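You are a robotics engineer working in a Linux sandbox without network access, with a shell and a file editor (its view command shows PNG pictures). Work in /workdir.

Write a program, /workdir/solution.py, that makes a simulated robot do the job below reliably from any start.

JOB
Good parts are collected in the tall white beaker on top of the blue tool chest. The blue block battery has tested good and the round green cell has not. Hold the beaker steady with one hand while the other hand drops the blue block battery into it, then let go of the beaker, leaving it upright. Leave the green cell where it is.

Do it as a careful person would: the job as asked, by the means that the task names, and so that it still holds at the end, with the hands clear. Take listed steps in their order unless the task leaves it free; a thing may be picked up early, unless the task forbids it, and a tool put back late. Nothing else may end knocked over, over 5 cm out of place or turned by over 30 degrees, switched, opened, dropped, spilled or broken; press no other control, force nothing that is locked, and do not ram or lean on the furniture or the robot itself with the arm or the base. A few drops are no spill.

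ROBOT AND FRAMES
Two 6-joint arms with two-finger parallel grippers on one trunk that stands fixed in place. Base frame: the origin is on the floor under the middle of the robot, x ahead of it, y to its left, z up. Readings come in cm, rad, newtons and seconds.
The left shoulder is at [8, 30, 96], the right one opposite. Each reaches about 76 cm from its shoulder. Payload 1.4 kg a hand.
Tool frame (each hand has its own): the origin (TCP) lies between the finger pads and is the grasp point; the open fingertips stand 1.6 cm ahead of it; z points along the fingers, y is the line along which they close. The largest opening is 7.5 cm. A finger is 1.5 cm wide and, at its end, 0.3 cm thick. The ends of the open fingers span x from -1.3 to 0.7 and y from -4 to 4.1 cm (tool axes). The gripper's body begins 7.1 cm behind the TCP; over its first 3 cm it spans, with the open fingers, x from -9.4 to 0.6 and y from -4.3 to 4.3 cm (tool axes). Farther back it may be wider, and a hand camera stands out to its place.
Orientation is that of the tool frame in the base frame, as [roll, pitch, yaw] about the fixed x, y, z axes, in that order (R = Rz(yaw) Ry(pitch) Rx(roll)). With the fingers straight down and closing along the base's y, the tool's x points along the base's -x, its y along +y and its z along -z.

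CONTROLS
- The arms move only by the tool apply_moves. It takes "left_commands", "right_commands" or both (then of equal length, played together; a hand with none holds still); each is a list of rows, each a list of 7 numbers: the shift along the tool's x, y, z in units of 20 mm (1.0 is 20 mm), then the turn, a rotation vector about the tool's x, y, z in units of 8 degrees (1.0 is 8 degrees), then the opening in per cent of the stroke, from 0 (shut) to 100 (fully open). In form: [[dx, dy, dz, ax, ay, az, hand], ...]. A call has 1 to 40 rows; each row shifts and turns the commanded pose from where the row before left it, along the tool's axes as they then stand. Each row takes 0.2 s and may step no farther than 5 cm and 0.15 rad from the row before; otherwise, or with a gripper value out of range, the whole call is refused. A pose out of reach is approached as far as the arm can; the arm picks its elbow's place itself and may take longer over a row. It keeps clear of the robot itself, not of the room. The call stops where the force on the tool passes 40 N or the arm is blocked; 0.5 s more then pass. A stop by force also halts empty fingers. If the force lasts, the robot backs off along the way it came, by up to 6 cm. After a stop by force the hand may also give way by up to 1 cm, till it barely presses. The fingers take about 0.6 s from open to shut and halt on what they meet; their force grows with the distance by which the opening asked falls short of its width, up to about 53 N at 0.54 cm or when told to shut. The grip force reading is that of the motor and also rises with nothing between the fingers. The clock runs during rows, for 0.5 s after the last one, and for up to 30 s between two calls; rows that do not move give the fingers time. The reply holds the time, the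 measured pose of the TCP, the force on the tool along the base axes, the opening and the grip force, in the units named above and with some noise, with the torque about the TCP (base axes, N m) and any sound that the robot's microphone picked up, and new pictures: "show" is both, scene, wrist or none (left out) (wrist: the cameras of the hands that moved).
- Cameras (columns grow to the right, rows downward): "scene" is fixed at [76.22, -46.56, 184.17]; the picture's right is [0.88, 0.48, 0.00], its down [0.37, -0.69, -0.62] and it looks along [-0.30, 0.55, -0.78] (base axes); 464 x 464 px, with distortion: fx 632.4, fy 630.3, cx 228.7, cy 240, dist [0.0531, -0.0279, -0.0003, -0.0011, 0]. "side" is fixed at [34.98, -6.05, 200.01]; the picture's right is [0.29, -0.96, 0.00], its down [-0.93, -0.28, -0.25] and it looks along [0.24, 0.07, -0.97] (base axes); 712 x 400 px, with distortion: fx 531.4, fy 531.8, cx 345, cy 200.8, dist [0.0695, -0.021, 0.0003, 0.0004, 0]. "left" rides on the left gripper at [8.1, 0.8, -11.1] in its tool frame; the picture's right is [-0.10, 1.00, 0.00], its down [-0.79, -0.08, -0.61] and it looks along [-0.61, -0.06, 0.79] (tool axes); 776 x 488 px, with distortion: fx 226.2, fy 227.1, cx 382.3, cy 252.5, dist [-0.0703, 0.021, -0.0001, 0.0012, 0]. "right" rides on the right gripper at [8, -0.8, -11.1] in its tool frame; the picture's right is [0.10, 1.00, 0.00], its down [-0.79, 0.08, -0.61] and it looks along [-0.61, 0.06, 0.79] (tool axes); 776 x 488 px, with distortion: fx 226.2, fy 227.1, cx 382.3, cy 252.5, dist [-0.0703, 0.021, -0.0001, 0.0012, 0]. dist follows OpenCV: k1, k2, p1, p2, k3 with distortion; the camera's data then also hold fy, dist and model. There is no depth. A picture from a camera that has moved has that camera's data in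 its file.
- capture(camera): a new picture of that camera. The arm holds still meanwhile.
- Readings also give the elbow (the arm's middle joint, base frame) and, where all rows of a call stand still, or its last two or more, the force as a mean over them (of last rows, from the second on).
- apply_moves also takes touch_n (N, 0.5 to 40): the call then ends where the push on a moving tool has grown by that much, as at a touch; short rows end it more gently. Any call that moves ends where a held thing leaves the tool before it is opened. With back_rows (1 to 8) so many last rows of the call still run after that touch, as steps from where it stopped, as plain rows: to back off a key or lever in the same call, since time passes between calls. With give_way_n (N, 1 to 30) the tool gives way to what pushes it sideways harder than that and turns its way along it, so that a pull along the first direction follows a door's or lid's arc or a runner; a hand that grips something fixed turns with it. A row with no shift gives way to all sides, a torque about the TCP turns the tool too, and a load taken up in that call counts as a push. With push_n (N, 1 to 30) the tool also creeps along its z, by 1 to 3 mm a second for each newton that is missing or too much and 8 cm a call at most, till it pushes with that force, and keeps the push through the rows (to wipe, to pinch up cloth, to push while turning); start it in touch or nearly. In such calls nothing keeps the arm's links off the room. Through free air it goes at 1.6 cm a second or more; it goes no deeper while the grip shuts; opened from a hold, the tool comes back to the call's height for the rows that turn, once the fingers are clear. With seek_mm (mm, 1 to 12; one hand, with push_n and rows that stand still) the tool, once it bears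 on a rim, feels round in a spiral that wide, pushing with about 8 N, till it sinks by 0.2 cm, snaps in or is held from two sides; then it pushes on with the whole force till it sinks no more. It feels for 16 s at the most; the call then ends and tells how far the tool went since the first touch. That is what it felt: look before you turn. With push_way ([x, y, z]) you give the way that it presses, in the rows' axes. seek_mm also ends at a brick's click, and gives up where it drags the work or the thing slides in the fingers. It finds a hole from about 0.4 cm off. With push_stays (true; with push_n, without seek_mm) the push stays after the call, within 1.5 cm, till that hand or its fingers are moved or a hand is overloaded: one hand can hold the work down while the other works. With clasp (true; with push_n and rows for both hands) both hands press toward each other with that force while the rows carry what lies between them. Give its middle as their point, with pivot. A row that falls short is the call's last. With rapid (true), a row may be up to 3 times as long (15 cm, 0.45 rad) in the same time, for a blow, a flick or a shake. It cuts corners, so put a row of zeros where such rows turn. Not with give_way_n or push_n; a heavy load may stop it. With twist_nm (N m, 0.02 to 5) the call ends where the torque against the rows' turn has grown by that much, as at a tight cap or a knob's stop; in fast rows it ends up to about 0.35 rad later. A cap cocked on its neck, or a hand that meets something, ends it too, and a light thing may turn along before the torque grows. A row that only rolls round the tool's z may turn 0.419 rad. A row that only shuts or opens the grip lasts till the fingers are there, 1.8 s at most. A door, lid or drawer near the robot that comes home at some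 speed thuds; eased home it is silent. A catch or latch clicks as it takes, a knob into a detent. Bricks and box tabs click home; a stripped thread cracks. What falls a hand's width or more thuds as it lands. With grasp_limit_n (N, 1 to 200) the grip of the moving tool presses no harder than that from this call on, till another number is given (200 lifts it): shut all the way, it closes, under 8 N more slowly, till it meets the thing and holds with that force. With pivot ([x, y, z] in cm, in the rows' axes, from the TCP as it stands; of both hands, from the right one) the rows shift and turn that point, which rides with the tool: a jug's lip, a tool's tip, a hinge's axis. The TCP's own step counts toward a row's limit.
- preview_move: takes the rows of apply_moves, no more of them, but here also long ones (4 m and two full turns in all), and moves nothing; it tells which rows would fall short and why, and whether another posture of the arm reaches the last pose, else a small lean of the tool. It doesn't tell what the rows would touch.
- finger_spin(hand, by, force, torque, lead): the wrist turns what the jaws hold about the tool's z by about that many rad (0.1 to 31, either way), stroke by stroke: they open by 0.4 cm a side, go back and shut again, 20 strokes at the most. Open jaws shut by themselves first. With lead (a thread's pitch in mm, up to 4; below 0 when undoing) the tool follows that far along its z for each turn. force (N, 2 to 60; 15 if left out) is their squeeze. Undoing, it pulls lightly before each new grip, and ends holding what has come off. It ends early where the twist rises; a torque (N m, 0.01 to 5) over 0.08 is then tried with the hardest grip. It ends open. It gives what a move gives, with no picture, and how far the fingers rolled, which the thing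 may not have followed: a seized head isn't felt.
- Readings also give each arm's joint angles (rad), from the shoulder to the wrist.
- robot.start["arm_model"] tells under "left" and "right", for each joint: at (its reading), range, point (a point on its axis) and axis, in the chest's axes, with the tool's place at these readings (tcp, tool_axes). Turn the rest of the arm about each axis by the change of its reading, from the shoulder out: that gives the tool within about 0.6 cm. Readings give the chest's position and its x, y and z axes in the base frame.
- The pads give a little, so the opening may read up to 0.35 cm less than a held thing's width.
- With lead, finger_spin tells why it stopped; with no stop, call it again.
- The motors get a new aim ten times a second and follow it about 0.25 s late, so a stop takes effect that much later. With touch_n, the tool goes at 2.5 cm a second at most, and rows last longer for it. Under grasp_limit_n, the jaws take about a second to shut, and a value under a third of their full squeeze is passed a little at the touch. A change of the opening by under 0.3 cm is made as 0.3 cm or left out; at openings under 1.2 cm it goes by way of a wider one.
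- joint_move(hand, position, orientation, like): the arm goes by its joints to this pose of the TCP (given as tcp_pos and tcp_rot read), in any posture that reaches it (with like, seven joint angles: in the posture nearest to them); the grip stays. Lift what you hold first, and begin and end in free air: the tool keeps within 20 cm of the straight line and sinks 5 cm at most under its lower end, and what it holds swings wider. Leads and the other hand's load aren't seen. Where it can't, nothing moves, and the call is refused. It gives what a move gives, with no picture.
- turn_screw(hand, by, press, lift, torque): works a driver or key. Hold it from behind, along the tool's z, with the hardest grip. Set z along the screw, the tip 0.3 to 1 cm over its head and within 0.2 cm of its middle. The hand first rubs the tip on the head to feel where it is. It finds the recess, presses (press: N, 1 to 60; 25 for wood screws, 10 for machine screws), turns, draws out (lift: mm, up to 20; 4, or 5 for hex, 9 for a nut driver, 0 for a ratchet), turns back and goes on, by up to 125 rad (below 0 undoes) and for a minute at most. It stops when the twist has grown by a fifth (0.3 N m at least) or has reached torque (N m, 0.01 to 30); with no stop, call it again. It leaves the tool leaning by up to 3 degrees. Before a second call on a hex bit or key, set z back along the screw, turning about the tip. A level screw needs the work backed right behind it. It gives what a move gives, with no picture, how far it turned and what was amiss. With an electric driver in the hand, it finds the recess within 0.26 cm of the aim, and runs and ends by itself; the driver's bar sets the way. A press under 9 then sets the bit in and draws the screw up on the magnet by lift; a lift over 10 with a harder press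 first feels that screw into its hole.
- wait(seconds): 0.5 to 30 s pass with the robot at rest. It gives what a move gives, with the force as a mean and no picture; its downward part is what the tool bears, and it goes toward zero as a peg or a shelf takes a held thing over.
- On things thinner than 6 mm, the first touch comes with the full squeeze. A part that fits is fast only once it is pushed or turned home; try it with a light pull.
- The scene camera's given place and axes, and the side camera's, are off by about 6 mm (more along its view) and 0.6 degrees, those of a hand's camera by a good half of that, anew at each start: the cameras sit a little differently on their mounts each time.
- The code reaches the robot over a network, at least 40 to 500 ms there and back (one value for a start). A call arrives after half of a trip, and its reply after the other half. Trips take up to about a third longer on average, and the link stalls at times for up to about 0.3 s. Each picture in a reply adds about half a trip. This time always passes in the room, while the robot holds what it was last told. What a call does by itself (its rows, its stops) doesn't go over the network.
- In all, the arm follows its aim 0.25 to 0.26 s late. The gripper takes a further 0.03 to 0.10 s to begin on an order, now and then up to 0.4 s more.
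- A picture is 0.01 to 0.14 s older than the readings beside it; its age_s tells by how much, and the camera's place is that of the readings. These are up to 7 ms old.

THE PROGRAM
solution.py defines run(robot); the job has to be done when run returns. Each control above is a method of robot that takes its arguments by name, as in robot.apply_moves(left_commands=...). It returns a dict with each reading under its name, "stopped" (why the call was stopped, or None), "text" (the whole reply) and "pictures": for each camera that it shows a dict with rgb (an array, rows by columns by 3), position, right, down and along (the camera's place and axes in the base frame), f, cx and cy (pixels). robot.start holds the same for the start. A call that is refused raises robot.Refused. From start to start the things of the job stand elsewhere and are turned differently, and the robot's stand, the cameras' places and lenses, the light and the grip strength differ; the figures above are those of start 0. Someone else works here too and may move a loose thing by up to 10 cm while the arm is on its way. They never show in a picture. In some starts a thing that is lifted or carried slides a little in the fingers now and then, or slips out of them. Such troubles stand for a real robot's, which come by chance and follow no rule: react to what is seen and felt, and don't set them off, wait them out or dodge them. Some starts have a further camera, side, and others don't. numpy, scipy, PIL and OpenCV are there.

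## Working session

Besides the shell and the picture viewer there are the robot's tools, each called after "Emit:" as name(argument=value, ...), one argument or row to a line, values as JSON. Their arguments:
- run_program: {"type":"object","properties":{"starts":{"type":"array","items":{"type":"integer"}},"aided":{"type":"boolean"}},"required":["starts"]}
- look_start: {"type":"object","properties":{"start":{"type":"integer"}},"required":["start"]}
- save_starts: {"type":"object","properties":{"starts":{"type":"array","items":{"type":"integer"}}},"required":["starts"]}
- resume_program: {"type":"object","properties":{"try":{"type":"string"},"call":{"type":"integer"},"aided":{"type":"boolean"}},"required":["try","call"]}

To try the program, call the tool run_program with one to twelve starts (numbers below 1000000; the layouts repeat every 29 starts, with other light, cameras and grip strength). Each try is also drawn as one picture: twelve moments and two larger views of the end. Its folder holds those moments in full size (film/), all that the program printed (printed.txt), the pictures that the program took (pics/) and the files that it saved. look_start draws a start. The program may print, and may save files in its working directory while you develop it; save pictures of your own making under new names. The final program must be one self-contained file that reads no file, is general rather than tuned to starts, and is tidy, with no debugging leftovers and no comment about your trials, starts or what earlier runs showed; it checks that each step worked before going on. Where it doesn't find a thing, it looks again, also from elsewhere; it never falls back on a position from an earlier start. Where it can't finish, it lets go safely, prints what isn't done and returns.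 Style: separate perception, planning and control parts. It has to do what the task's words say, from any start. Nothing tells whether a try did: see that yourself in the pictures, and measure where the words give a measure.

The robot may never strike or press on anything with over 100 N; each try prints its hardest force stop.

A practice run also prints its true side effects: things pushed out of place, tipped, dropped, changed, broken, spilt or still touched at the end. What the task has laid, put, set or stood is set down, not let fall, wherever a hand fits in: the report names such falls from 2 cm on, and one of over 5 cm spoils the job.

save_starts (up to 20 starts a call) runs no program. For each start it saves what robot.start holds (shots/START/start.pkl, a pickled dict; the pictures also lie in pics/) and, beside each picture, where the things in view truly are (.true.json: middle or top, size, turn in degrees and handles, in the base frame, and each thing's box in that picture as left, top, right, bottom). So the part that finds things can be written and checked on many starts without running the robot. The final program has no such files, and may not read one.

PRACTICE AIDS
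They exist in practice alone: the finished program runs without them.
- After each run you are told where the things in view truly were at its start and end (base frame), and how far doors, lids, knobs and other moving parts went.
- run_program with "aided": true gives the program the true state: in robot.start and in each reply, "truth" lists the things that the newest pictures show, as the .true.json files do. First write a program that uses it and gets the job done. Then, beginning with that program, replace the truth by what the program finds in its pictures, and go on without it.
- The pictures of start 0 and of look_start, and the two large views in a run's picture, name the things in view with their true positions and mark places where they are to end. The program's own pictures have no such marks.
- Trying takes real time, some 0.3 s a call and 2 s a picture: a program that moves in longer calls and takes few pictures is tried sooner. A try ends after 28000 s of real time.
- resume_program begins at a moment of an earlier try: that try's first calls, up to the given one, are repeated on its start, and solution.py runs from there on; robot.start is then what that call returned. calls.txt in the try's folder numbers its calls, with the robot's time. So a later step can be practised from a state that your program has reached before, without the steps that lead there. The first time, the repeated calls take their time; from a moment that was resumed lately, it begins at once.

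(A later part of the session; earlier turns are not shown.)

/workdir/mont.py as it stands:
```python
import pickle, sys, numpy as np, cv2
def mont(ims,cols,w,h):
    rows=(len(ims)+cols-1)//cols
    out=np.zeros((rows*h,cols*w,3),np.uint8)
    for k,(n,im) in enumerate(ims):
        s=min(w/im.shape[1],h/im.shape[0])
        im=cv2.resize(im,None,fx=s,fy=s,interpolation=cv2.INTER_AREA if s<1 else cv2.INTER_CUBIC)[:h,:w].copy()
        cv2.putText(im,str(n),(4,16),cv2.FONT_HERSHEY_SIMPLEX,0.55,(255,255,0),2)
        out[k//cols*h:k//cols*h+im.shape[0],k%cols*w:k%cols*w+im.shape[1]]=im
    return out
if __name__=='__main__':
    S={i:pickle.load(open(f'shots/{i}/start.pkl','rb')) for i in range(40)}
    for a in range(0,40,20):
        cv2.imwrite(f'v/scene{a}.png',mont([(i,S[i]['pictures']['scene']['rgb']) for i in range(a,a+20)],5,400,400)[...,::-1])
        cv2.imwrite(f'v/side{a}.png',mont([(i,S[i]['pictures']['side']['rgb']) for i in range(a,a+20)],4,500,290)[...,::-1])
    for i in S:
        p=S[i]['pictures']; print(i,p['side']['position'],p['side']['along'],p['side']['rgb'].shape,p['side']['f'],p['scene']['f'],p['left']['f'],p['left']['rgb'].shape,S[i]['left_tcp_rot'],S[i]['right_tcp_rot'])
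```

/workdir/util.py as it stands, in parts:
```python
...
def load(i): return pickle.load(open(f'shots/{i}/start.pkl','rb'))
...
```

Emit:
run_program(
  starts=[349,350,352,354,355,356,359,361,362,365,367,368],
)

```text
start 349: the program ran to its end; ended at 132 s after 61 calls; force stops 0; side effects: none; picture: runs/035_start349/film.png
truly, at the start (base frame, cm): block battery middle [58.2, -14.2, 98.4], turned 57.0 degrees; water beaker middle [61.3, -2.1, 102.5], turned -54.0 degrees; rechargeable cell middle [60.0, 10.5, 96.7], turned -90.0 degrees; top tool chest drawer middle [66.1, 10.0, 87.2], slid to 0.0 (shut 0.0, open 37.5); second tool chest drawer middle [66.1, 10.0, 77.9], slid to 0.0 (shut 0.0, open 37.5); third tool chest drawer middle [66.1, 10.0, 68.5], slid to 0.0 (shut 0.0, open 37.5); fourth tool chest drawer middle [66.1, 10.0, 59.2], slid to 0.0 (shut 0.0, open 37.5)
truly, at the end (base frame, cm): block battery middle [60.8, -1.6, 97.3], turned 39.0 degrees; water beaker middle [61.9, -2.4, 102.5], turned -52.0 degrees; rechargeable cell middle [60.0, 10.5, 96.7], turned -90.0 degrees
truly, parts that move: top tool chest drawer slides from 0 (shut) to 375 (open) mm: 0 at the start, 0 to 0 on the way, 0 at the end; second tool chest drawer slides from 0 (shut) to 375 (open) mm: 0 at the start, 0 to 0 on the way, 0 at the end; third tool chest drawer slides from 0 (shut) to 375 (open) mm: 0 at the start, 0 to 0 on the way, 0 at the end; fourth tool chest drawer slides from 0 (shut) to 375 (open) mm: 0 at the start, 0 to 0 on the way, 0 at the end
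Done: the battery is in the beaker, which stands upright and free.

start 350: the program ran to its end; ended at 130 s after 60 calls; force stops 0; side effects: none; picture: runs/035_start350/film.png
truly, at the start (base frame, cm): block battery middle [61.7, -14.3, 98.4], turned -154.0 degrees; water beaker middle [61.6, -0.6, 102.5], turned 70.0 degrees; rechargeable cell middle [60.0, 11.0, 96.7], turned -90.0 degrees; top tool chest drawer middle [66.1, 10.0, 87.2], slid to -0.0 (shut 0.0, open 37.5); second tool chest drawer middle [66.1, 10.0, 77.9], slid to 0.0 (shut 0.0, open 37.5); third tool chest drawer middle [66.1, 10.0, 68.5], slid to 0.0 (shut 0.0, open 37.5); fourth tool chest drawer middle [66.1, 10.0, 59.2], slid to 0.0 (shut 0.0, open 37.5)
truly, at the end (base frame, cm): block battery middle [62.1, -0.6, 98.8], turned -116.0 degrees; water beaker middle [63.0, -0.9, 102.5], turned 83.0 degrees; rechargeable cell middle [60.0, 11.0, 96.7], turned -90.0 degrees
truly, parts that move: top tool chest drawer slides from 0 (shut) to 375 (open) mm: -0 at the start, -0 to -0 on the way, -0 at the end; second tool chest drawer slides from 0 (shut) to 375 (open) mm: 0 at the start, 0 to 0 on the way, 0 at the end; third tool chest drawer slides from 0 (shut) to 375 (open) mm: 0 at the start, 0 to 0 on the way, 0 at the end; fourth tool chest drawer slides from 0 (shut) to 375 (open) mm: 0 at the start, 0 to 0 on the way, 0 at the end
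Done: the battery is in the beaker, which stands upright and free.

start 352: the program ran to its end; ended at 123 s after 60 calls; force stops 0; side effects: none; picture: runs/035_start352/film.png
truly, at the start (base frame, cm): block battery middle [65.0, -13.1, 98.4], turned 29.0 degrees; water beaker middle [60.4, -4.7, 102.5], turned -82.0 degrees; rechargeable cell middle [60.0, 10.3, 96.7], turned -90.0 degrees; top tool chest drawer middle [66.1, 10.0, 87.2], slid to 0.0 (shut 0.0, open 37.5); second tool chest drawer middle [66.1, 10.0, 77.9], slid to 0.0 (shut 0.0, open 37.5); third tool chest drawer middle [66.1, 10.0, 68.5], slid to 0.0 (shut 0.0, open 37.5); fourth tool chest drawer middle [66.1, 10.0, 59.2], slid to 0.0 (shut 0.0, open 37.5)
truly, at the end (base frame, cm): block battery middle [60.9, -4.4, 98.8], turned 43.0 degrees; water beaker middle [60.6, -4.8, 102.5], turned -71.0 degrees; rechargeable cell middle [60.0, 10.3, 96.7], turned -90.0 degrees
truly, parts that move: top tool chest drawer slides from 0 (shut) to 375 (open) mm: 0 at the start, 0 to 0 on the way, 0 at the end; second tool chest drawer slides from 0 (shut) to 375 (open) mm: 0 at the start, 0 to 0 on the way, 0 at the end; third tool chest drawer slides from 0 (shut) to 375 (open) mm: 0 at the start, 0 to 0 on the way, 0 at the end; fourth tool chest drawer slides from 0 (shut) to 375 (open) mm: 0 at the start, 0 to 0 on the way, 0 at the end
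Done: the battery is in the beaker, which stands upright and free.

start 354: the program ran to its end; ended at 125 s after 62 calls; force stops 0; side effects: none; picture: runs/035_start354/film.png
truly, at the start (base frame, cm): block battery middle [68.5, -27.0, 98.4], turned -171.0 degrees; water beaker middle [61.4, -8.6, 102.5], turned -2.0 degrees; rechargeable cell middle [60.0, 13.6, 96.7], turned -90.0 degrees; top tool chest drawer middle [66.1, 5.0, 87.2], slid to 0.0 (shut 0.0, open 37.5); second tool chest drawer middle [66.1, 5.0, 77.9], slid to 0.0 (shut 0.0, open 37.5); third tool chest drawer middle [66.1, 5.0, 68.5], slid to 0.0 (shut 0.0, open 37.5)
truly, at the end (base frame, cm): water beaker middle [62.3, -8.8, 102.5], turned 2.0 degrees; rechargeable cell middle [60.0, 13.6, 96.7], turned -90.0 degrees
truly, parts that move: top tool chest drawer slides from 0 (shut) to 375 (open) mm: 0 at the start, 0 to 0 on the way, 0 at the end; second tool chest drawer slides from 0 (shut) to 375 (open) mm: 0 at the start, 0 to 0 on the way, 0 at the end; third tool chest drawer slides from 0 (shut) to 375 (open) mm: 0 at the start, 0 to 0 on the way, 0 at the end
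Done: the battery is in the beaker, which stands upright and free.

start 355: the program ran to its end; ended at 131 s after 62 calls; force stops 0; side effects: none; picture: runs/035_start355/film.png
truly, at the start (base frame, cm): block battery middle [58.8, -8.7, 98.4], turned -153.0 degrees; water beaker middle [52.0, 2.0, 102.5], turned 5.0 degrees; rechargeable cell middle [50.0, 21.8, 96.7], turned -90.0 degrees; top tool chest drawer middle [56.1, 15.0, 87.2], slid to 0.0 (shut 0.0, open 37.5); second tool chest drawer middle [56.1, 15.0, 77.9], slid to 0.0 (shut 0.0, open 37.5); third tool chest drawer middle [56.1, 15.0, 68.5], slid to 0.0 (shut 0.0, open 37.5); fourth tool chest drawer middle [56.1, 15.0, 59.2], slid to 0.0 (shut 0.0, open 37.5); console top shell middle [73.0, 24.8, 97.9], turned -87.0 degrees; disc drive middle [75.9, -8.0, 98.0], turned -95.0 degrees
truly, at the end (base frame, cm): block battery middle [51.0, 1.2, 97.7], turned 45.0 degrees; water beaker middle [52.0, 2.1, 102.5], turned 3.0 degrees; rechargeable cell middle [50.0, 21.8, 96.7], turned -90.0 degrees; top tool chest drawer middle [56.1, 15.0, 87.2], slid to 0.0 (shut 0.0, open 37.5); console top shell middle [73.0, 24.8, 97.9], turned -87.0 degrees
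truly, parts that move: top tool chest drawer slides from 0 (shut) to 375 (open) mm: 0 at the start, 0 to 0 on the way, 0 at the end; second tool chest drawer slides from 0 (shut) to 375 (open) mm: 0 at the start, 0 to 0 on the way, 0 at the end; third tool chest drawer slides from 0 (shut) to 375 (open) mm: 0 at the start, 0 to 0 on the way, 0 at the end; fourth tool chest drawer slides from 0 (shut) to 375 (open) mm: 0 at the start, 0 to 0 on the way, 0 at the end
Done: the battery is in the beaker, which stands upright and free.

start 356: the program ran to its end; ended at 119 s after 61 calls; force stops 0; side effects: none; picture: runs/035_start356/film.png
truly, at the start (base frame, cm): block battery middle [69.0, -14.2, 98.4], turned 113.0 degrees; water beaker middle [54.4, -3.2, 102.5], turned 46.0 degrees; rechargeable cell middle [55.0, 16.1, 96.7], turned -90.0 degrees; top tool chest drawer middle [61.1, 10.0, 87.2], slid to 0.0 (shut 0.0, open 37.5); second tool chest drawer middle [61.1, 10.0, 77.9], slid to 0.0 (shut 0.0, open 37.5); third tool chest drawer middle [61.1, 10.0, 68.5], slid to 0.0 (shut 0.0, open 37.5)
truly, at the end (base frame, cm): block battery middle [54.7, -3.0, 98.8], turned 152.0 degrees; water beaker middle [54.4, -3.3, 102.5], turned 48.0 degrees; rechargeable cell middle [55.0, 16.1, 96.7], turned -90.0 degrees; top tool chest drawer middle [61.1, 10.0, 87.2], slid to 0.0 (shut 0.0, open 37.5)
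truly, parts that move: top tool chest drawer slides from 0 (shut) to 375 (open) mm: 0 at the start, 0 to 0 on the way, 0 at the end; second tool chest drawer slides from 0 (shut) to 375 (open) mm: 0 at the start, 0 to 0 on the way, 0 at the end; third tool chest drawer slides from 0 (shut) to 375 (open) mm: 0 at the start, 0 to 0 on the way, 0 at the end
Done: the battery is in the beaker, which stands upright and free.

start 359: the program ran to its end; ended at 121 s after 60 calls; force stops 0; side effects: none; picture: runs/035_start359/film.png
truly, at the start (base frame, cm): block battery middle [55.7, -13.4, 98.4], turned 174.0 degrees; water beaker middle [58.9, -2.8, 102.5], turned 47.0 degrees; rechargeable cell middle [60.0, 8.8, 96.7], turned -90.0 degrees; top tool chest drawer middle [66.1, 5.0, 87.2], slid to 0.0 (shut 0.0, open 37.5); second tool chest drawer middle [66.1, 5.0, 77.9], slid to 0.0 (shut 0.0, open 37.5); third tool chest drawer middle [66.1, 5.0, 68.5], slid to 0.0 (shut 0.0, open 37.5)
truly, at the end (base frame, cm): block battery middle [58.6, -1.7, 97.3], turned -166.0 degrees; water beaker middle [59.3, -2.8, 102.5], turned 47.0 degrees; rechargeable cell middle [60.0, 8.8, 96.7], turned -90.0 degrees
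truly, parts that move: top tool chest drawer slides from 0 (shut) to 375 (open) mm: 0 at the start, 0 to 0 on the way, 0 at the end; second tool chest drawer slides from 0 (shut) to 375 (open) mm: 0 at the start, 0 to 0 on the way, 0 at the end; third tool chest drawer slides from 0 (shut) to 375 (open) mm: 0 at the start, 0 to 0 on the way, 0 at the end
Done: the battery is in the beaker, which stands upright and free.

start 361: the program ran to its end; ended at 129 s after 60 calls; force stops 0; side effects: none; picture: runs/035_start361/film.png
truly, at the start (base frame, cm): block battery middle [62.9, -10.9, 98.4], turned 150.0 degrees; water beaker middle [63.0, -2.9, 102.5], turned -90.0 degrees; rechargeable cell middle [60.0, 12.1, 96.7], turned -90.0 degrees; top tool chest drawer middle [66.1, 5.0, 87.2], slid to 0.0 (shut 0.0, open 37.5); second tool chest drawer middle [66.1, 5.0, 77.9], slid to 0.0 (shut 0.0, open 37.5); third tool chest drawer middle [66.1, 5.0, 68.5], slid to 0.0 (shut 0.0, open 37.5)
truly, at the end (base frame, cm): block battery middle [62.7, -4.0, 97.3], turned 138.0 degrees; water beaker middle [63.6, -3.3, 102.5], turned -77.0 degrees; rechargeable cell middle [60.0, 12.1, 96.7], turned -90.0 degrees
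truly, parts that move: top tool chest drawer slides from 0 (shut) to 375 (open) mm: 0 at the start, 0 to 0 on the way, 0 at the end; second tool chest drawer slides from 0 (shut) to 375 (open) mm: 0 at the start, 0 to 0 on the way, 0 at the end; third tool chest drawer slides from 0 (shut) to 375 (open) mm: 0 at the start, 0 to 0 on the way, 0 at the end; fourth tool chest drawer slides from 0 (shut) to 375 (open) mm: 0 at the start, 0 to 0 on the way, 0 at the end
Done: the battery is in the beaker, which stands upright and free.

start 362: the program ran to its end; ended at 119 s after 60 calls; force stops 0; side effects: none; picture: runs/035_start362/film.png
truly, at the start (base frame, cm): block battery middle [60.4, -7.3, 98.4], turned -22.0 degrees; water beaker middle [69.4, 5.0, 102.5], turned 13.0 degrees; rechargeable cell middle [62.3, 25.0, 96.7], turned -90.0 degrees; top tool chest drawer middle [71.1, 10.0, 87.2], slid to 0.0 (shut 0.0, open 37.5); second tool chest drawer middle [71.1, 10.0, 77.9], slid to 0.0 (shut 0.0, open 37.5); third tool chest drawer middle [71.1, 10.0, 68.5], slid to 0.0 (shut 0.0, open 37.5)
truly, at the end (base frame, cm): block battery middle [69.1, 3.8, 97.7], turned -129.0 degrees; water beaker middle [70.1, 5.0, 102.5], turned 18.0 degrees; rechargeable cell middle [62.3, 25.0, 96.7], turned -90.0 degrees
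truly, parts that move: top tool chest drawer slides from 0 (shut) to 375 (open) mm: 0 at the start, 0 to 0 on the way, 0 at the end; second tool chest drawer slides from 0 (shut) to 375 (open) mm: 0 at the start, 0 to 0 on the way, 0 at the end; third tool chest drawer slides from 0 (shut) to 375 (open) mm: 0 at the start, 0 to 0 on the way, 0 at the end; fourth tool chest drawer slides from 0 (shut) to 375 (open) mm: 0 at the start, 0 to 0 on the way, 0 at the end
Done: the battery is in the beaker, which stands upright and free.

start 365: the program ran to its end; ended at 120 s after 60 calls; force stops 0; side effects: none; picture: runs/035_start365/film.png
truly, at the start (base frame, cm): block battery middle [60.0, -25.3, 98.4], turned 84.0 degrees; water beaker middle [55.8, -13.3, 102.5], turned 11.0 degrees; rechargeable cell middle [50.0, 7.0, 96.7], turned -90.0 degrees; top tool chest drawer middle [56.1, 5.0, 87.2], slid to 0.0 (shut 0.0, open 37.5); second tool chest drawer middle [56.1, 5.0, 77.9], slid to 0.0 (shut 0.0, open 37.5); third tool chest drawer middle [56.1, 5.0, 68.5], slid to 0.0 (shut 0.0, open 37.5)
truly, at the end (base frame, cm): block battery middle [55.8, -14.4, 98.8], turned 158.0 degrees; water beaker middle [56.1, -14.3, 102.5], turned 29.0 degrees; rechargeable cell middle [50.0, 7.0, 96.7], turned -90.0 degrees; top tool chest drawer middle [56.1, 5.0, 87.2], slid to 0.0 (shut 0.0, open 37.5)
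truly, parts that move: top tool chest drawer slides from 0 (shut) to 375 (open) mm: 0 at the start, 0 to 0 on the way, 0 at the end; second tool chest drawer slides from 0 (shut) to 375 (open) mm: 0 at the start, 0 to 0 on the way, 0 at the end; third tool chest drawer slides from 0 (shut) to 375 (open) mm: 0 at the start, 0 to 0 on the way, 0 at the end
Done: the battery is in the beaker, which stands upright and free.

start 367: the program ran to its end; ended at 125 s after 60 calls; force stops 0; side effects: none; picture: runs/035_start367/film.png
truly, at the start (base frame, cm): block battery middle [56.1, -3.4, 98.4], turned 76.0 degrees; water beaker middle [56.6, 7.3, 102.5], turned -112.0 degrees; rechargeable cell middle [55.0, 21.7, 96.7], turned -90.0 degrees; top tool chest drawer middle [61.1, 20.0, 87.2], slid to 0.0 (shut 0.0, open 37.5); second tool chest drawer middle [61.1, 20.0, 77.9], slid to 0.0 (shut 0.0, open 37.5); third tool chest drawer middle [61.1, 20.0, 68.5], slid to 0.0 (shut 0.0, open 37.5); fourth tool chest drawer middle [61.1, 20.0, 59.2], slid to 0.0 (shut 0.0, open 37.5)
truly, at the end (base frame, cm): block battery middle [57.3, 8.7, 99.1], turned 67.0 degrees; water beaker middle [56.8, 7.2, 102.5], turned -112.0 degrees; rechargeable cell middle [55.0, 21.7, 96.7], turned -90.0 degrees; top tool chest drawer middle [61.1, 20.0, 87.2], slid to 0.0 (shut 0.0, open 37.5)
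truly, parts that move: top tool chest drawer slides from 0 (shut) to 375 (open) mm: 0 at the start, 0 to 0 on the way, 0 at the end; second tool chest drawer slides from 0 (shut) to 375 (open) mm: 0 at the start, 0 to 0 on the way, 0 at the end; third tool chest drawer slides from 0 (shut) to 375 (open) mm: 0 at the start, 0 to 0 on the way, 0 at the end; fourth tool chest drawer slides from 0 (shut) to 375 (open) mm: 0 at the start, 0 to 0 on the way, 0 at the end
Done: the battery is in the beaker, which stands upright and free.

start 368: the program ran to its end; ended at 141 s after 60 calls; force stops 0; side effects: none; picture: runs/035_start368/film.png
truly, at the start (base frame, cm): block battery middle [56.3, -21.7, 98.4], turned 31.0 degrees; water beaker middle [60.8, -8.4, 102.5], turned 83.0 degrees; rechargeable cell middle [60.0, 11.0, 96.7], turned -90.0 degrees; top tool chest drawer middle [66.1, 5.0, 87.2], slid to 0.0 (shut 0.0, open 37.5); second tool chest drawer middle [66.1, 5.0, 77.9], slid to 0.0 (shut 0.0, open 37.5); third tool chest drawer middle [66.1, 5.0, 68.5], slid to 0.0 (shut 0.0, open 37.5)
truly, at the end (base frame, cm): block battery middle [61.2, -7.6, 98.8], turned 113.0 degrees; water beaker middle [61.8, -9.6, 102.5], turned 99.0 degrees; rechargeable cell middle [60.0, 11.0, 96.7], turned -90.0 degrees
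truly, parts that move: top tool chest drawer slides from 0 (shut) to 375 (open) mm: 0 at the start, 0 to 0 on the way, 0 at the end; second tool chest drawer slides from 0 (shut) to 375 (open) mm: 0 at the start, 0 to 0 on the way, 0 at the end; third tool chest drawer slides from 0 (shut) to 375 (open) mm: 0 at the start, 0 to 0 on the way, 0 at the end
Done: the battery is in the beaker, which stands upright and free.
```

```bash
cd /workdir && cat > endv.py <<'EOF'
import cv2, json, os, sys, glob, numpy as np
from mont import mont
def crop(run,name,P,half):
    im=cv2.imread(f'runs/{run}/pics/{name}.png')
    jp=f'runs/{run}/pics/{name}.json'
    if not os.path.exists(jp): jp=f'runs/{run}/pics/000_{name.split("_")[1]}.json'
    j=json.load(open(jp))
    d=np.array(P)-j['position']; l=np.array([j['right'],j['down'],j['along']])@d
    u,v=int(j['cx']+j['f']*l[0]/l[2]),int(j['cy']+j['f']*l[1]/l[2])
    im=cv2.copyMakeBorder(im,400,400,400,400,cv2.BORDER_CONSTANT)
    return (f'{run[-3:]} {name}',im[v+400-half:v+400+half,u+400-half:u+400+half])
ims=[]
for a in sys.argv[1:]:
    run,x,y=a.split(',')
    for cam in ('scene','side'):
        ns=sorted(os.path.basename(p)[:-4] for p in glob.glob(f'runs/{run}/pics/*_{cam}.png'))[-2:]
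        ims+=[crop(run,n,[float(x),float(y),106],75) for n in ns]
cv2.imwrite('v/end.png',mont(ims,4,400,400))
EOF
python3 endv.py 035_start354,62.3,-8.8
```

```text
(no output)
```

View /workdir/v/end.png

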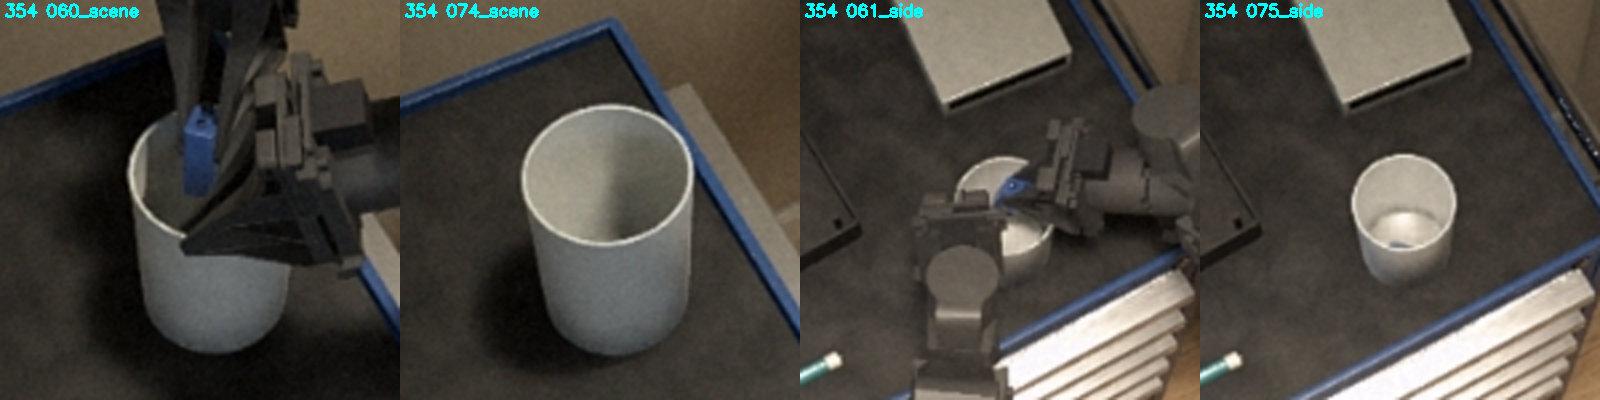

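Emit:
run_program(
  starts=[370,371,373,374,376,380,382,386,387,392,393,404],
)

```text
start 370: the program ran to its end; ended at 132 s after 61 calls; force stops 0; side effects: none; picture: runs/036_start370/film.png
truly, at the start (base frame, cm): block battery middle [61.9, -5.6, 98.4], turned 39.0 degrees; water beaker middle [58.7, 10.5, 102.5], turned 55.0 degrees; rechargeable cell middle [55.0, 30.2, 96.7], turned -90.0 degrees; top tool chest drawer middle [61.1, 20.0, 87.2], slid to 0.0 (shut 0.0, open 37.5); second tool chest drawer middle [61.1, 20.0, 77.9], slid to 0.0 (shut 0.0, open 37.5); third tool chest drawer middle [61.1, 20.0, 68.5], slid to 0.0 (shut 0.0, open 37.5); fourth tool chest drawer middle [61.1, 20.0, 59.2], slid to 0.0 (shut 0.0, open 37.5)
truly, at the end (base frame, cm): block battery middle [58.5, 11.3, 98.8], turned 43.0 degrees; water beaker middle [58.8, 10.5, 102.5], turned 54.0 degrees; rechargeable cell middle [55.0, 30.2, 96.7], turned -90.0 degrees; top tool chest drawer middle [61.1, 20.0, 87.2], slid to 0.0 (shut 0.0, open 37.5)
truly, parts that move: top tool chest drawer slides from 0 (shut) to 375 (open) mm: 0 at the start, 0 to 0 on the way, 0 at the end; second tool chest drawer slides from 0 (shut) to 375 (open) mm: 0 at the start, 0 to 0 on the way, 0 at the end; third tool chest drawer slides from 0 (shut) to 375 (open) mm: 0 at the start, 0 to 0 on the way, 0 at the end; fourth tool chest drawer slides from 0 (shut) to 375 (open) mm: 0 at the start, 0 to 0 on the way, 0 at the end
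Done: the battery is in the beaker, which stands upright and free.

start 371: the program ran to its end; ended at 124 s after 60 calls; force stops 0; side effects: none; picture: runs/036_start371/film.png
truly, at the start (base frame, cm): block battery middle [51.1, -22.8, 98.4], turned 149.0 degrees; water beaker middle [55.1, -9.4, 102.5], turned 120.0 degrees; rechargeable cell middle [55.0, 5.7, 96.7], turned -90.0 degrees; top tool chest drawer middle [61.1, 5.0, 87.2], slid to 0.0 (shut 0.0, open 37.5); second tool chest drawer middle [61.1, 5.0, 77.9], slid to 0.0 (shut 0.0, open 37.5); third tool chest drawer middle [61.1, 5.0, 68.5], slid to 0.0 (shut 0.0, open 37.5)
truly, at the end (base frame, cm): block battery middle [56.5, -8.7, 99.1], turned -132.0 degrees; water beaker middle [55.2, -9.7, 102.5], turned 120.0 degrees; rechargeable cell middle [55.0, 5.7, 96.7], turned -90.0 degrees; top tool chest drawer middle [61.1, 5.0, 87.2], slid to 0.0 (shut 0.0, open 37.5)
truly, parts that move: top tool chest drawer slides from 0 (shut) to 375 (open) mm: 0 at the start, 0 to 0 on the way, 0 at the end; second tool chest drawer slides from 0 (shut) to 375 (open) mm: 0 at the start, 0 to 0 on the way, 0 at the end; third tool chest drawer slides from 0 (shut) to 375 (open) mm: 0 at the start, 0 to 0 on the way, 0 at the end
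Done: the battery is in the beaker, which stands upright and free.

start 373: the program ran to its end; ended at 115 s after 60 calls; force stops 0; side effects: none; picture: runs/036_start373/film.png
truly, at the start (base frame, cm): block battery middle [58.7, -13.8, 98.4], turned -90.0 degrees; water beaker middle [60.2, -3.8, 102.5], turned 168.0 degrees; rechargeable cell middle [60.0, 14.3, 96.7], turned -90.0 degrees; top tool chest drawer middle [66.1, 5.0, 87.2], slid to 0.0 (shut 0.0, open 37.5); second tool chest drawer middle [66.1, 5.0, 77.9], slid to 0.0 (shut 0.0, open 37.5); third tool chest drawer middle [66.1, 5.0, 68.5], slid to 0.0 (shut 0.0, open 37.5)
truly, at the end (base frame, cm): block battery middle [59.6, -2.5, 97.3], turned -44.0 degrees; water beaker middle [60.7, -3.9, 102.5], turned 169.0 degrees; rechargeable cell middle [60.0, 14.3, 96.7], turned -90.0 degrees
truly, parts that move: top tool chest drawer slides from 0 (shut) to 375 (open) mm: 0 at the start, 0 to 0 on the way, 0 at the end; second tool chest drawer slides from 0 (shut) to 375 (open) mm: 0 at the start, 0 to 0 on the way, 0 at the end; third tool chest drawer slides from 0 (shut) to 375 (open) mm: 0 at the start, 0 to 0 on the way, 0 at the end; fourth tool chest drawer slides from 0 (shut) to 375 (open) mm: 0 at the start, 0 to 0 on the way, 0 at the end
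Done: the battery is in the beaker, which stands upright and free.

start 374: the program ran to its end; ended at 173 s after 89 calls; force stops 0; side effects: none; picture: runs/036_start374/film.png
truly, at the start (base frame, cm): block battery middle [62.1, -25.1, 98.4], turned -176.0 degrees; water beaker middle [71.0, -7.4, 102.5], turned 73.0 degrees; rechargeable cell middle [65.0, 12.6, 96.7], turned -90.0 degrees; top tool chest drawer middle [71.1, 5.0, 87.2], slid to 0.0 (shut 0.0, open 37.5); second tool chest drawer middle [71.1, 5.0, 77.9], slid to 0.0 (shut 0.0, open 37.5); third tool chest drawer middle [71.1, 5.0, 68.5], slid to 0.0 (shut 0.0, open 37.5)
truly, at the end (base frame, cm): block battery middle [73.0, -7.2, 98.8], turned 147.0 degrees; water beaker middle [71.4, -7.3, 102.5], turned 71.0 degrees; rechargeable cell middle [65.0, 12.6, 96.7], turned -90.0 degrees
truly, parts that move: top tool chest drawer slides from 0 (shut) to 375 (open) mm: 0 at the start, 0 to 0 on the way, 0 at the end; second tool chest drawer slides from 0 (shut) to 375 (open) mm: 0 at the start, 0 to 0 on the way, 0 at the end; third tool chest drawer slides from 0 (shut) to 375 (open) mm: 0 at the start, 0 to 0 on the way, 0 at the end; fourth tool chest drawer slides from 0 (shut) to 375 (open) mm: 0 at the start, 0 to 0 on the way, 0 at the end
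Done: the battery is in the beaker, which stands upright and free.

start 376: the program ran to its end; ended at 175 s after 87 calls; force stops 0; side effects: none; picture: runs/036_start376/film.png
truly, at the start (base frame, cm): block battery middle [62.0, -16.2, 98.4], turned -170.0 degrees; water beaker middle [69.5, -1.6, 102.5], turned -21.0 degrees; rechargeable cell middle [61.5, 25.0, 96.7], turned -90.0 degrees; top tool chest drawer middle [71.1, 10.0, 87.2], slid to 0.0 (shut 0.0, open 37.5); second tool chest drawer middle [71.1, 10.0, 77.9], slid to 0.0 (shut 0.0, open 37.5); third tool chest drawer middle [71.1, 10.0, 68.5], slid to 0.0 (shut 0.0, open 37.5)
truly, at the end (base frame, cm): water beaker middle [70.9, -1.2, 102.5], turned -39.0 degrees; rechargeable cell middle [61.5, 25.0, 96.7], turned -90.0 degrees
truly, parts that move: top tool chest drawer slides from 0 (shut) to 375 (open) mm: 0 at the start, 0 to 0 on the way, 0 at the end; second tool chest drawer slides from 0 (shut) to 375 (open) mm: 0 at the start, 0 to 0 on the way, 0 at the end; third tool chest drawer slides from 0 (shut) to 375 (open) mm: 0 at the start, 0 to 0 on the way, 0 at the end; fourth tool chest drawer slides from 0 (shut) to 375 (open) mm: 0 at the start, 0 to 0 on the way, 0 at the end
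Done: the battery is in the beaker, which stands upright and free.

start 380: the program ran to its end; ended at 282 s after 122 calls; force stops 0; side effects: none; picture: runs/036_start380/film.png
truly, at the start (base frame, cm): block battery middle [57.6, -24.1, 98.4], turned 104.0 degrees; water beaker middle [58.4, -15.4, 102.5], turned -172.0 degrees; rechargeable cell middle [60.0, 5.5, 96.7], turned -90.0 degrees; top tool chest drawer middle [66.1, 5.0, 87.2], slid to 0.0 (shut 0.0, open 37.5); second tool chest drawer middle [66.1, 5.0, 77.9], slid to 0.0 (shut 0.0, open 37.5); third tool chest drawer middle [66.1, 5.0, 68.5], slid to 0.0 (shut 0.0, open 37.5)
truly, at the end (base frame, cm): block battery middle [16.8, -8.8, 5.5], turned 160.0 degrees; water beaker middle [58.8, -15.2, 102.5], turned -173.0 degrees; rechargeable cell middle [60.0, 5.5, 96.7], turned -90.0 degrees
truly, parts that move: top tool chest drawer slides from 0 (shut) to 375 (open) mm: 0 at the start, 0 to 0 on the way, 0 at the end; second tool chest drawer slides from 0 (shut) to 375 (open) mm: 0 at the start, 0 to 0 on the way, 0 at the end; third tool chest drawer slides from 0 (shut) to 375 (open) mm: 0 at the start, 0 to 0 on the way, 0 at the end; fourth tool chest drawer slides from 0 (shut) to 375 (open) mm: 0 at the start, 0 to 0 on the way, 0 at the end
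Setback: a move was stopped: stopped in row 10 (left hand): the held thing left the tool; the commanded pose is now the measured one.
Setback: the battery isn't to be seen on the chest.
Setback: the battery isn't to be seen on the chest.
Not done: the battery isn't in the beaker (the battery isn't to be seen on the chest).

start 382: the program ran to its end; ended at 201 s after 89 calls; force stops 0; side effects: none; picture: runs/036_start382/film.png
truly, at the start (base frame, cm): block battery middle [61.9, -26.4, 98.4], turned 24.0 degrees; water beaker middle [59.5, -15.8, 102.5], turned 7.0 degrees; rechargeable cell middle [60.0, 12.6, 96.7], turned -90.0 degrees; top tool chest drawer middle [66.1, 5.0, 87.2], slid to 0.0 (shut 0.0, open 37.5); second tool chest drawer middle [66.1, 5.0, 77.9], slid to 0.0 (shut 0.0, open 37.5); third tool chest drawer middle [66.1, 5.0, 68.5], slid to 0.0 (shut 0.0, open 37.5)
truly, at the end (base frame, cm): block battery middle [60.2, -15.4, 98.8], turned -38.0 degrees; water beaker middle [59.8, -15.7, 102.5], turned 9.0 degrees; rechargeable cell middle [60.0, 12.6, 96.7], turned -90.0 degrees
truly, parts that move: top tool chest drawer slides from 0 (shut) to 375 (open) mm: 0 at the start, 0 to 0 on the way, 0 at the end; second tool chest drawer slides from 0 (shut) to 375 (open) mm: 0 at the start, 0 to 0 on the way, 0 at the end; third tool chest drawer slides from 0 (shut) to 375 (open) mm: 0 at the start, 0 to 0 on the way, 0 at the end; fourth tool chest drawer slides from 0 (shut) to 375 (open) mm: 0 at the start, 0 to 0 on the way, 0 at the end
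Done: the battery is in the beaker, which stands upright and free.

start 386: the program ran to its end; ended at 200 s after 90 calls; force stops 0; side effects: none; picture: runs/036_start386/film.png
truly, at the start (base frame, cm): block battery middle [61.4, -27.2, 98.4], turned 4.0 degrees; water beaker middle [64.4, -11.4, 102.5], turned 6.0 degrees; rechargeable cell middle [65.0, 9.5, 96.7], turned -90.0 degrees; top tool chest drawer middle [71.1, 5.0, 87.2], slid to 0.0 (shut 0.0, open 37.5); second tool chest drawer middle [71.1, 5.0, 77.9], slid to 0.0 (shut 0.0, open 37.5); third tool chest drawer middle [71.1, 5.0, 68.5], slid to 0.0 (shut 0.0, open 37.5)
truly, at the end (base frame, cm): block battery middle [63.8, -9.5, 97.7], turned 126.0 degrees; water beaker middle [64.7, -10.7, 102.5], turned 1.0 degrees; rechargeable cell middle [65.0, 9.5, 96.7], turned -90.0 degrees
truly, parts that move: top tool chest drawer slides from 0 (shut) to 375 (open) mm: 0 at the start, 0 to 0 on the way, 0 at the end; second tool chest drawer slides from 0 (shut) to 375 (open) mm: 0 at the start, 0 to 0 on the way, 0 at the end; third tool chest drawer slides from 0 (shut) to 375 (open) mm: 0 at the start, 0 to 0 on the way, 0 at the end; fourth tool chest drawer slides from 0 (shut) to 375 (open) mm: 0 at the start, 0 to 0 on the way, 0 at the end
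Done: the battery is in the beaker, which stands upright and free.

start 387: the program ran to its end; ended at 207 s after 95 calls; force stops 0; side effects: none; picture: runs/036_start387/film.png
truly, at the start (base frame, cm): block battery middle [59.0, -17.0, 98.4], turned -94.0 degrees; water beaker middle [68.2, -15.6, 102.5], turned 108.0 degrees; rechargeable cell middle [60.0, 6.0, 96.7], turned -90.0 degrees; top tool chest drawer middle [66.1, 5.0, 87.2], slid to 0.0 (shut 0.0, open 37.5); second tool chest drawer middle [66.1, 5.0, 77.9], slid to 0.0 (shut 0.0, open 37.5); third tool chest drawer middle [66.1, 5.0, 68.5], slid to 0.0 (shut 0.0, open 37.5)
truly, at the end (base frame, cm): block battery middle [69.4, -17.6, 98.8], turned -44.0 degrees; water beaker middle [68.4, -15.4, 102.5], turned 110.0 degrees; rechargeable cell middle [60.0, 6.0, 96.7], turned -90.0 degrees
truly, parts that move: top tool chest drawer slides from 0 (shut) to 375 (open) mm: 0 at the start, 0 to 0 on the way, 0 at the end; second tool chest drawer slides from 0 (shut) to 375 (open) mm: 0 at the start, 0 to 0 on the way, 0 at the end; third tool chest drawer slides from 0 (shut) to 375 (open) mm: 0 at the start, 0 to 0 on the way, 0 at the end; fourth tool chest drawer slides from 0 (shut) to 375 (open) mm: 0 at the start, 0 to 0 on the way, 0 at the end
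Done: the battery is in the beaker, which stands upright and free.

start 392: the program ran to its end; ended at 189 s after 87 calls; force stops 0; side effects: none; picture: runs/036_start392/film.png
truly, at the start (base frame, cm): block battery middle [47.3, 25.5, 98.4], turned -114.0 degrees; water beaker middle [52.9, 37.6, 102.5], turned 146.0 degrees; rechargeable cell middle [29.3, 48.5, 96.7], turned -45.0 degrees; top tool chest drawer middle [39.7, 46.8, 87.2], slid to 0.0 (shut 0.0, open 37.5); console top shell middle [43.4, 66.9, 97.9], turned -42.0 degrees; second tool chest drawer middle [39.7, 46.8, 77.9], slid to 0.0 (shut 0.0, open 37.5); third tool chest drawer middle [39.7, 46.8, 68.5], slid to 0.0 (shut 0.0, open 37.5)
truly, at the end (base frame, cm): block battery middle [55.2, 31.1, 98.8], turned -133.0 degrees; water beaker middle [54.4, 30.4, 102.5], turned 144.0 degrees; rechargeable cell middle [29.3, 48.5, 96.7], turned -45.0 degrees; top tool chest drawer middle [39.7, 46.8, 87.2], slid to 0.0 (shut 0.0, open 37.5); console top shell middle [43.4, 66.9, 97.9], turned -42.0 degrees; disc drive middle [69.9, 44.5, 98.0], turned -50.0 degrees; second tool chest drawer middle [39.7, 46.8, 77.9], slid to 0.0 (shut 0.0, open 37.5)
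truly, parts that move: top tool chest drawer slides from 0 (shut) to 375 (open) mm: 0 at the start, 0 to 0 on the way, 0 at the end; second tool chest drawer slides from 0 (shut) to 375 (open) mm: 0 at the start, 0 to 0 on the way, 0 at the end; third tool chest drawer slides from 0 (shut) to 375 (open) mm: 0 at the start, 0 to 0 on the way, 0 at the end
Setback: the things don't stand as they did.
Done: the battery is in the beaker, which stands upright and free.

start 393: the program ran to its end; ended at 196 s after 98 calls; force stops 0; side effects: none; picture: runs/036_start393/film.png
truly, at the start (base frame, cm): block battery middle [63.1, 33.9, 98.4], turned 42.0 degrees; water beaker middle [47.9, 29.6, 102.5], turned 155.0 degrees; rechargeable cell middle [32.9, 44.9, 96.7], turned -45.0 degrees; top tool chest drawer middle [36.1, 50.3, 87.2], slid to 0.0 (shut 0.0, open 37.5); second tool chest drawer middle [36.1, 50.3, 77.9], slid to 0.0 (shut 0.0, open 37.5); console top shell middle [47.0, 63.3, 97.9], turned -42.0 degrees; third tool chest drawer middle [36.1, 50.3, 68.5], slid to 0.0 (shut 0.0, open 37.5); disc drive middle [66.4, 48.0, 98.0], turned -50.0 degrees
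truly, at the end (base frame, cm): block battery middle [48.2, 31.4, 99.1], turned 49.0 degrees; water beaker middle [47.9, 29.7, 102.5], turned 153.0 degrees; rechargeable cell middle [32.9, 44.9, 96.7], turned -45.0 degrees; top tool chest drawer middle [36.1, 50.3, 87.2], slid to 0.0 (shut 0.0, open 37.5); console top shell middle [47.0, 63.3, 97.9], turned -42.0 degrees; disc drive middle [66.4, 48.0, 98.0], turned -50.0 degrees; second tool chest drawer middle [36.1, 50.3, 77.9], slid to 0.0 (shut 0.0, open 37.5)
truly, parts that move: top tool chest drawer slides from 0 (shut) to 375 (open) mm: 0 at the start, 0 to 0 on the way, 0 at the end; second tool chest drawer slides from 0 (shut) to 375 (open) mm: 0 at the start, 0 to 0 on the way, 0 at the end; third tool chest drawer slides from 0 (shut) to 375 (open) mm: 0 at the start, 0 to 0 on the way, 0 at the end; fourth tool chest drawer slides from 0 (shut) to 375 (open) mm: 0 at the start, 0 to 0 on the way, 0 at the end
Done: the battery is in the beaker, which stands upright and free.

start 404: the program ran to its end; ended at 167 s after 84 calls; force stops 0; side effects: none; picture: runs/036_start404/film.png
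truly, at the start (base frame, cm): block battery middle [55.5, 19.0, 98.4], turned -46.0 degrees; water beaker middle [50.5, 36.6, 102.5], turned 133.0 degrees; rechargeable cell middle [33.3, 44.5, 96.7], turned -45.0 degrees; top tool chest drawer middle [39.7, 46.8, 87.2], slid to 0.0 (shut 0.0, open 37.5); console top shell middle [47.4, 62.9, 97.9], turned -42.0 degrees; second tool chest drawer middle [39.7, 46.8, 77.9], slid to 0.0 (shut 0.0, open 37.5); third tool chest drawer middle [39.7, 46.8, 68.5], slid to 0.0 (shut 0.0, open 37.5)
truly, at the end (base frame, cm): block battery middle [41.1, 36.0, 97.3], turned -27.0 degrees; water beaker middle [41.6, 37.1, 102.5], turned 135.0 degrees; rechargeable cell middle [33.3, 44.5, 96.7], turned -45.0 degrees; top tool chest drawer middle [39.7, 46.8, 87.2], slid to 0.0 (shut 0.0, open 37.5); console top shell middle [47.4, 62.9, 97.9], turned -42.0 degrees; second tool chest drawer middle [39.7, 46.8, 77.9], slid to 0.0 (shut 0.0, open 37.5); disc drive middle [69.9, 44.5, 98.0], turned -50.0 degrees
truly, parts that move: top tool chest drawer slides from 0 (shut) to 375 (open) mm: 0 at the start, 0 to 0 on the way, 0 at the end; second tool chest drawer slides from 0 (shut) to 375 (open) mm: 0 at the start, 0 to 0 on the way, 0 at the end; third tool chest drawer slides from 0 (shut) to 375 (open) mm: 0 at the start, 0 to 0 on the way, 0 at the end
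Setback: the things don't stand as they did.
Done: the battery is in the beaker, which stands upright and free.
```

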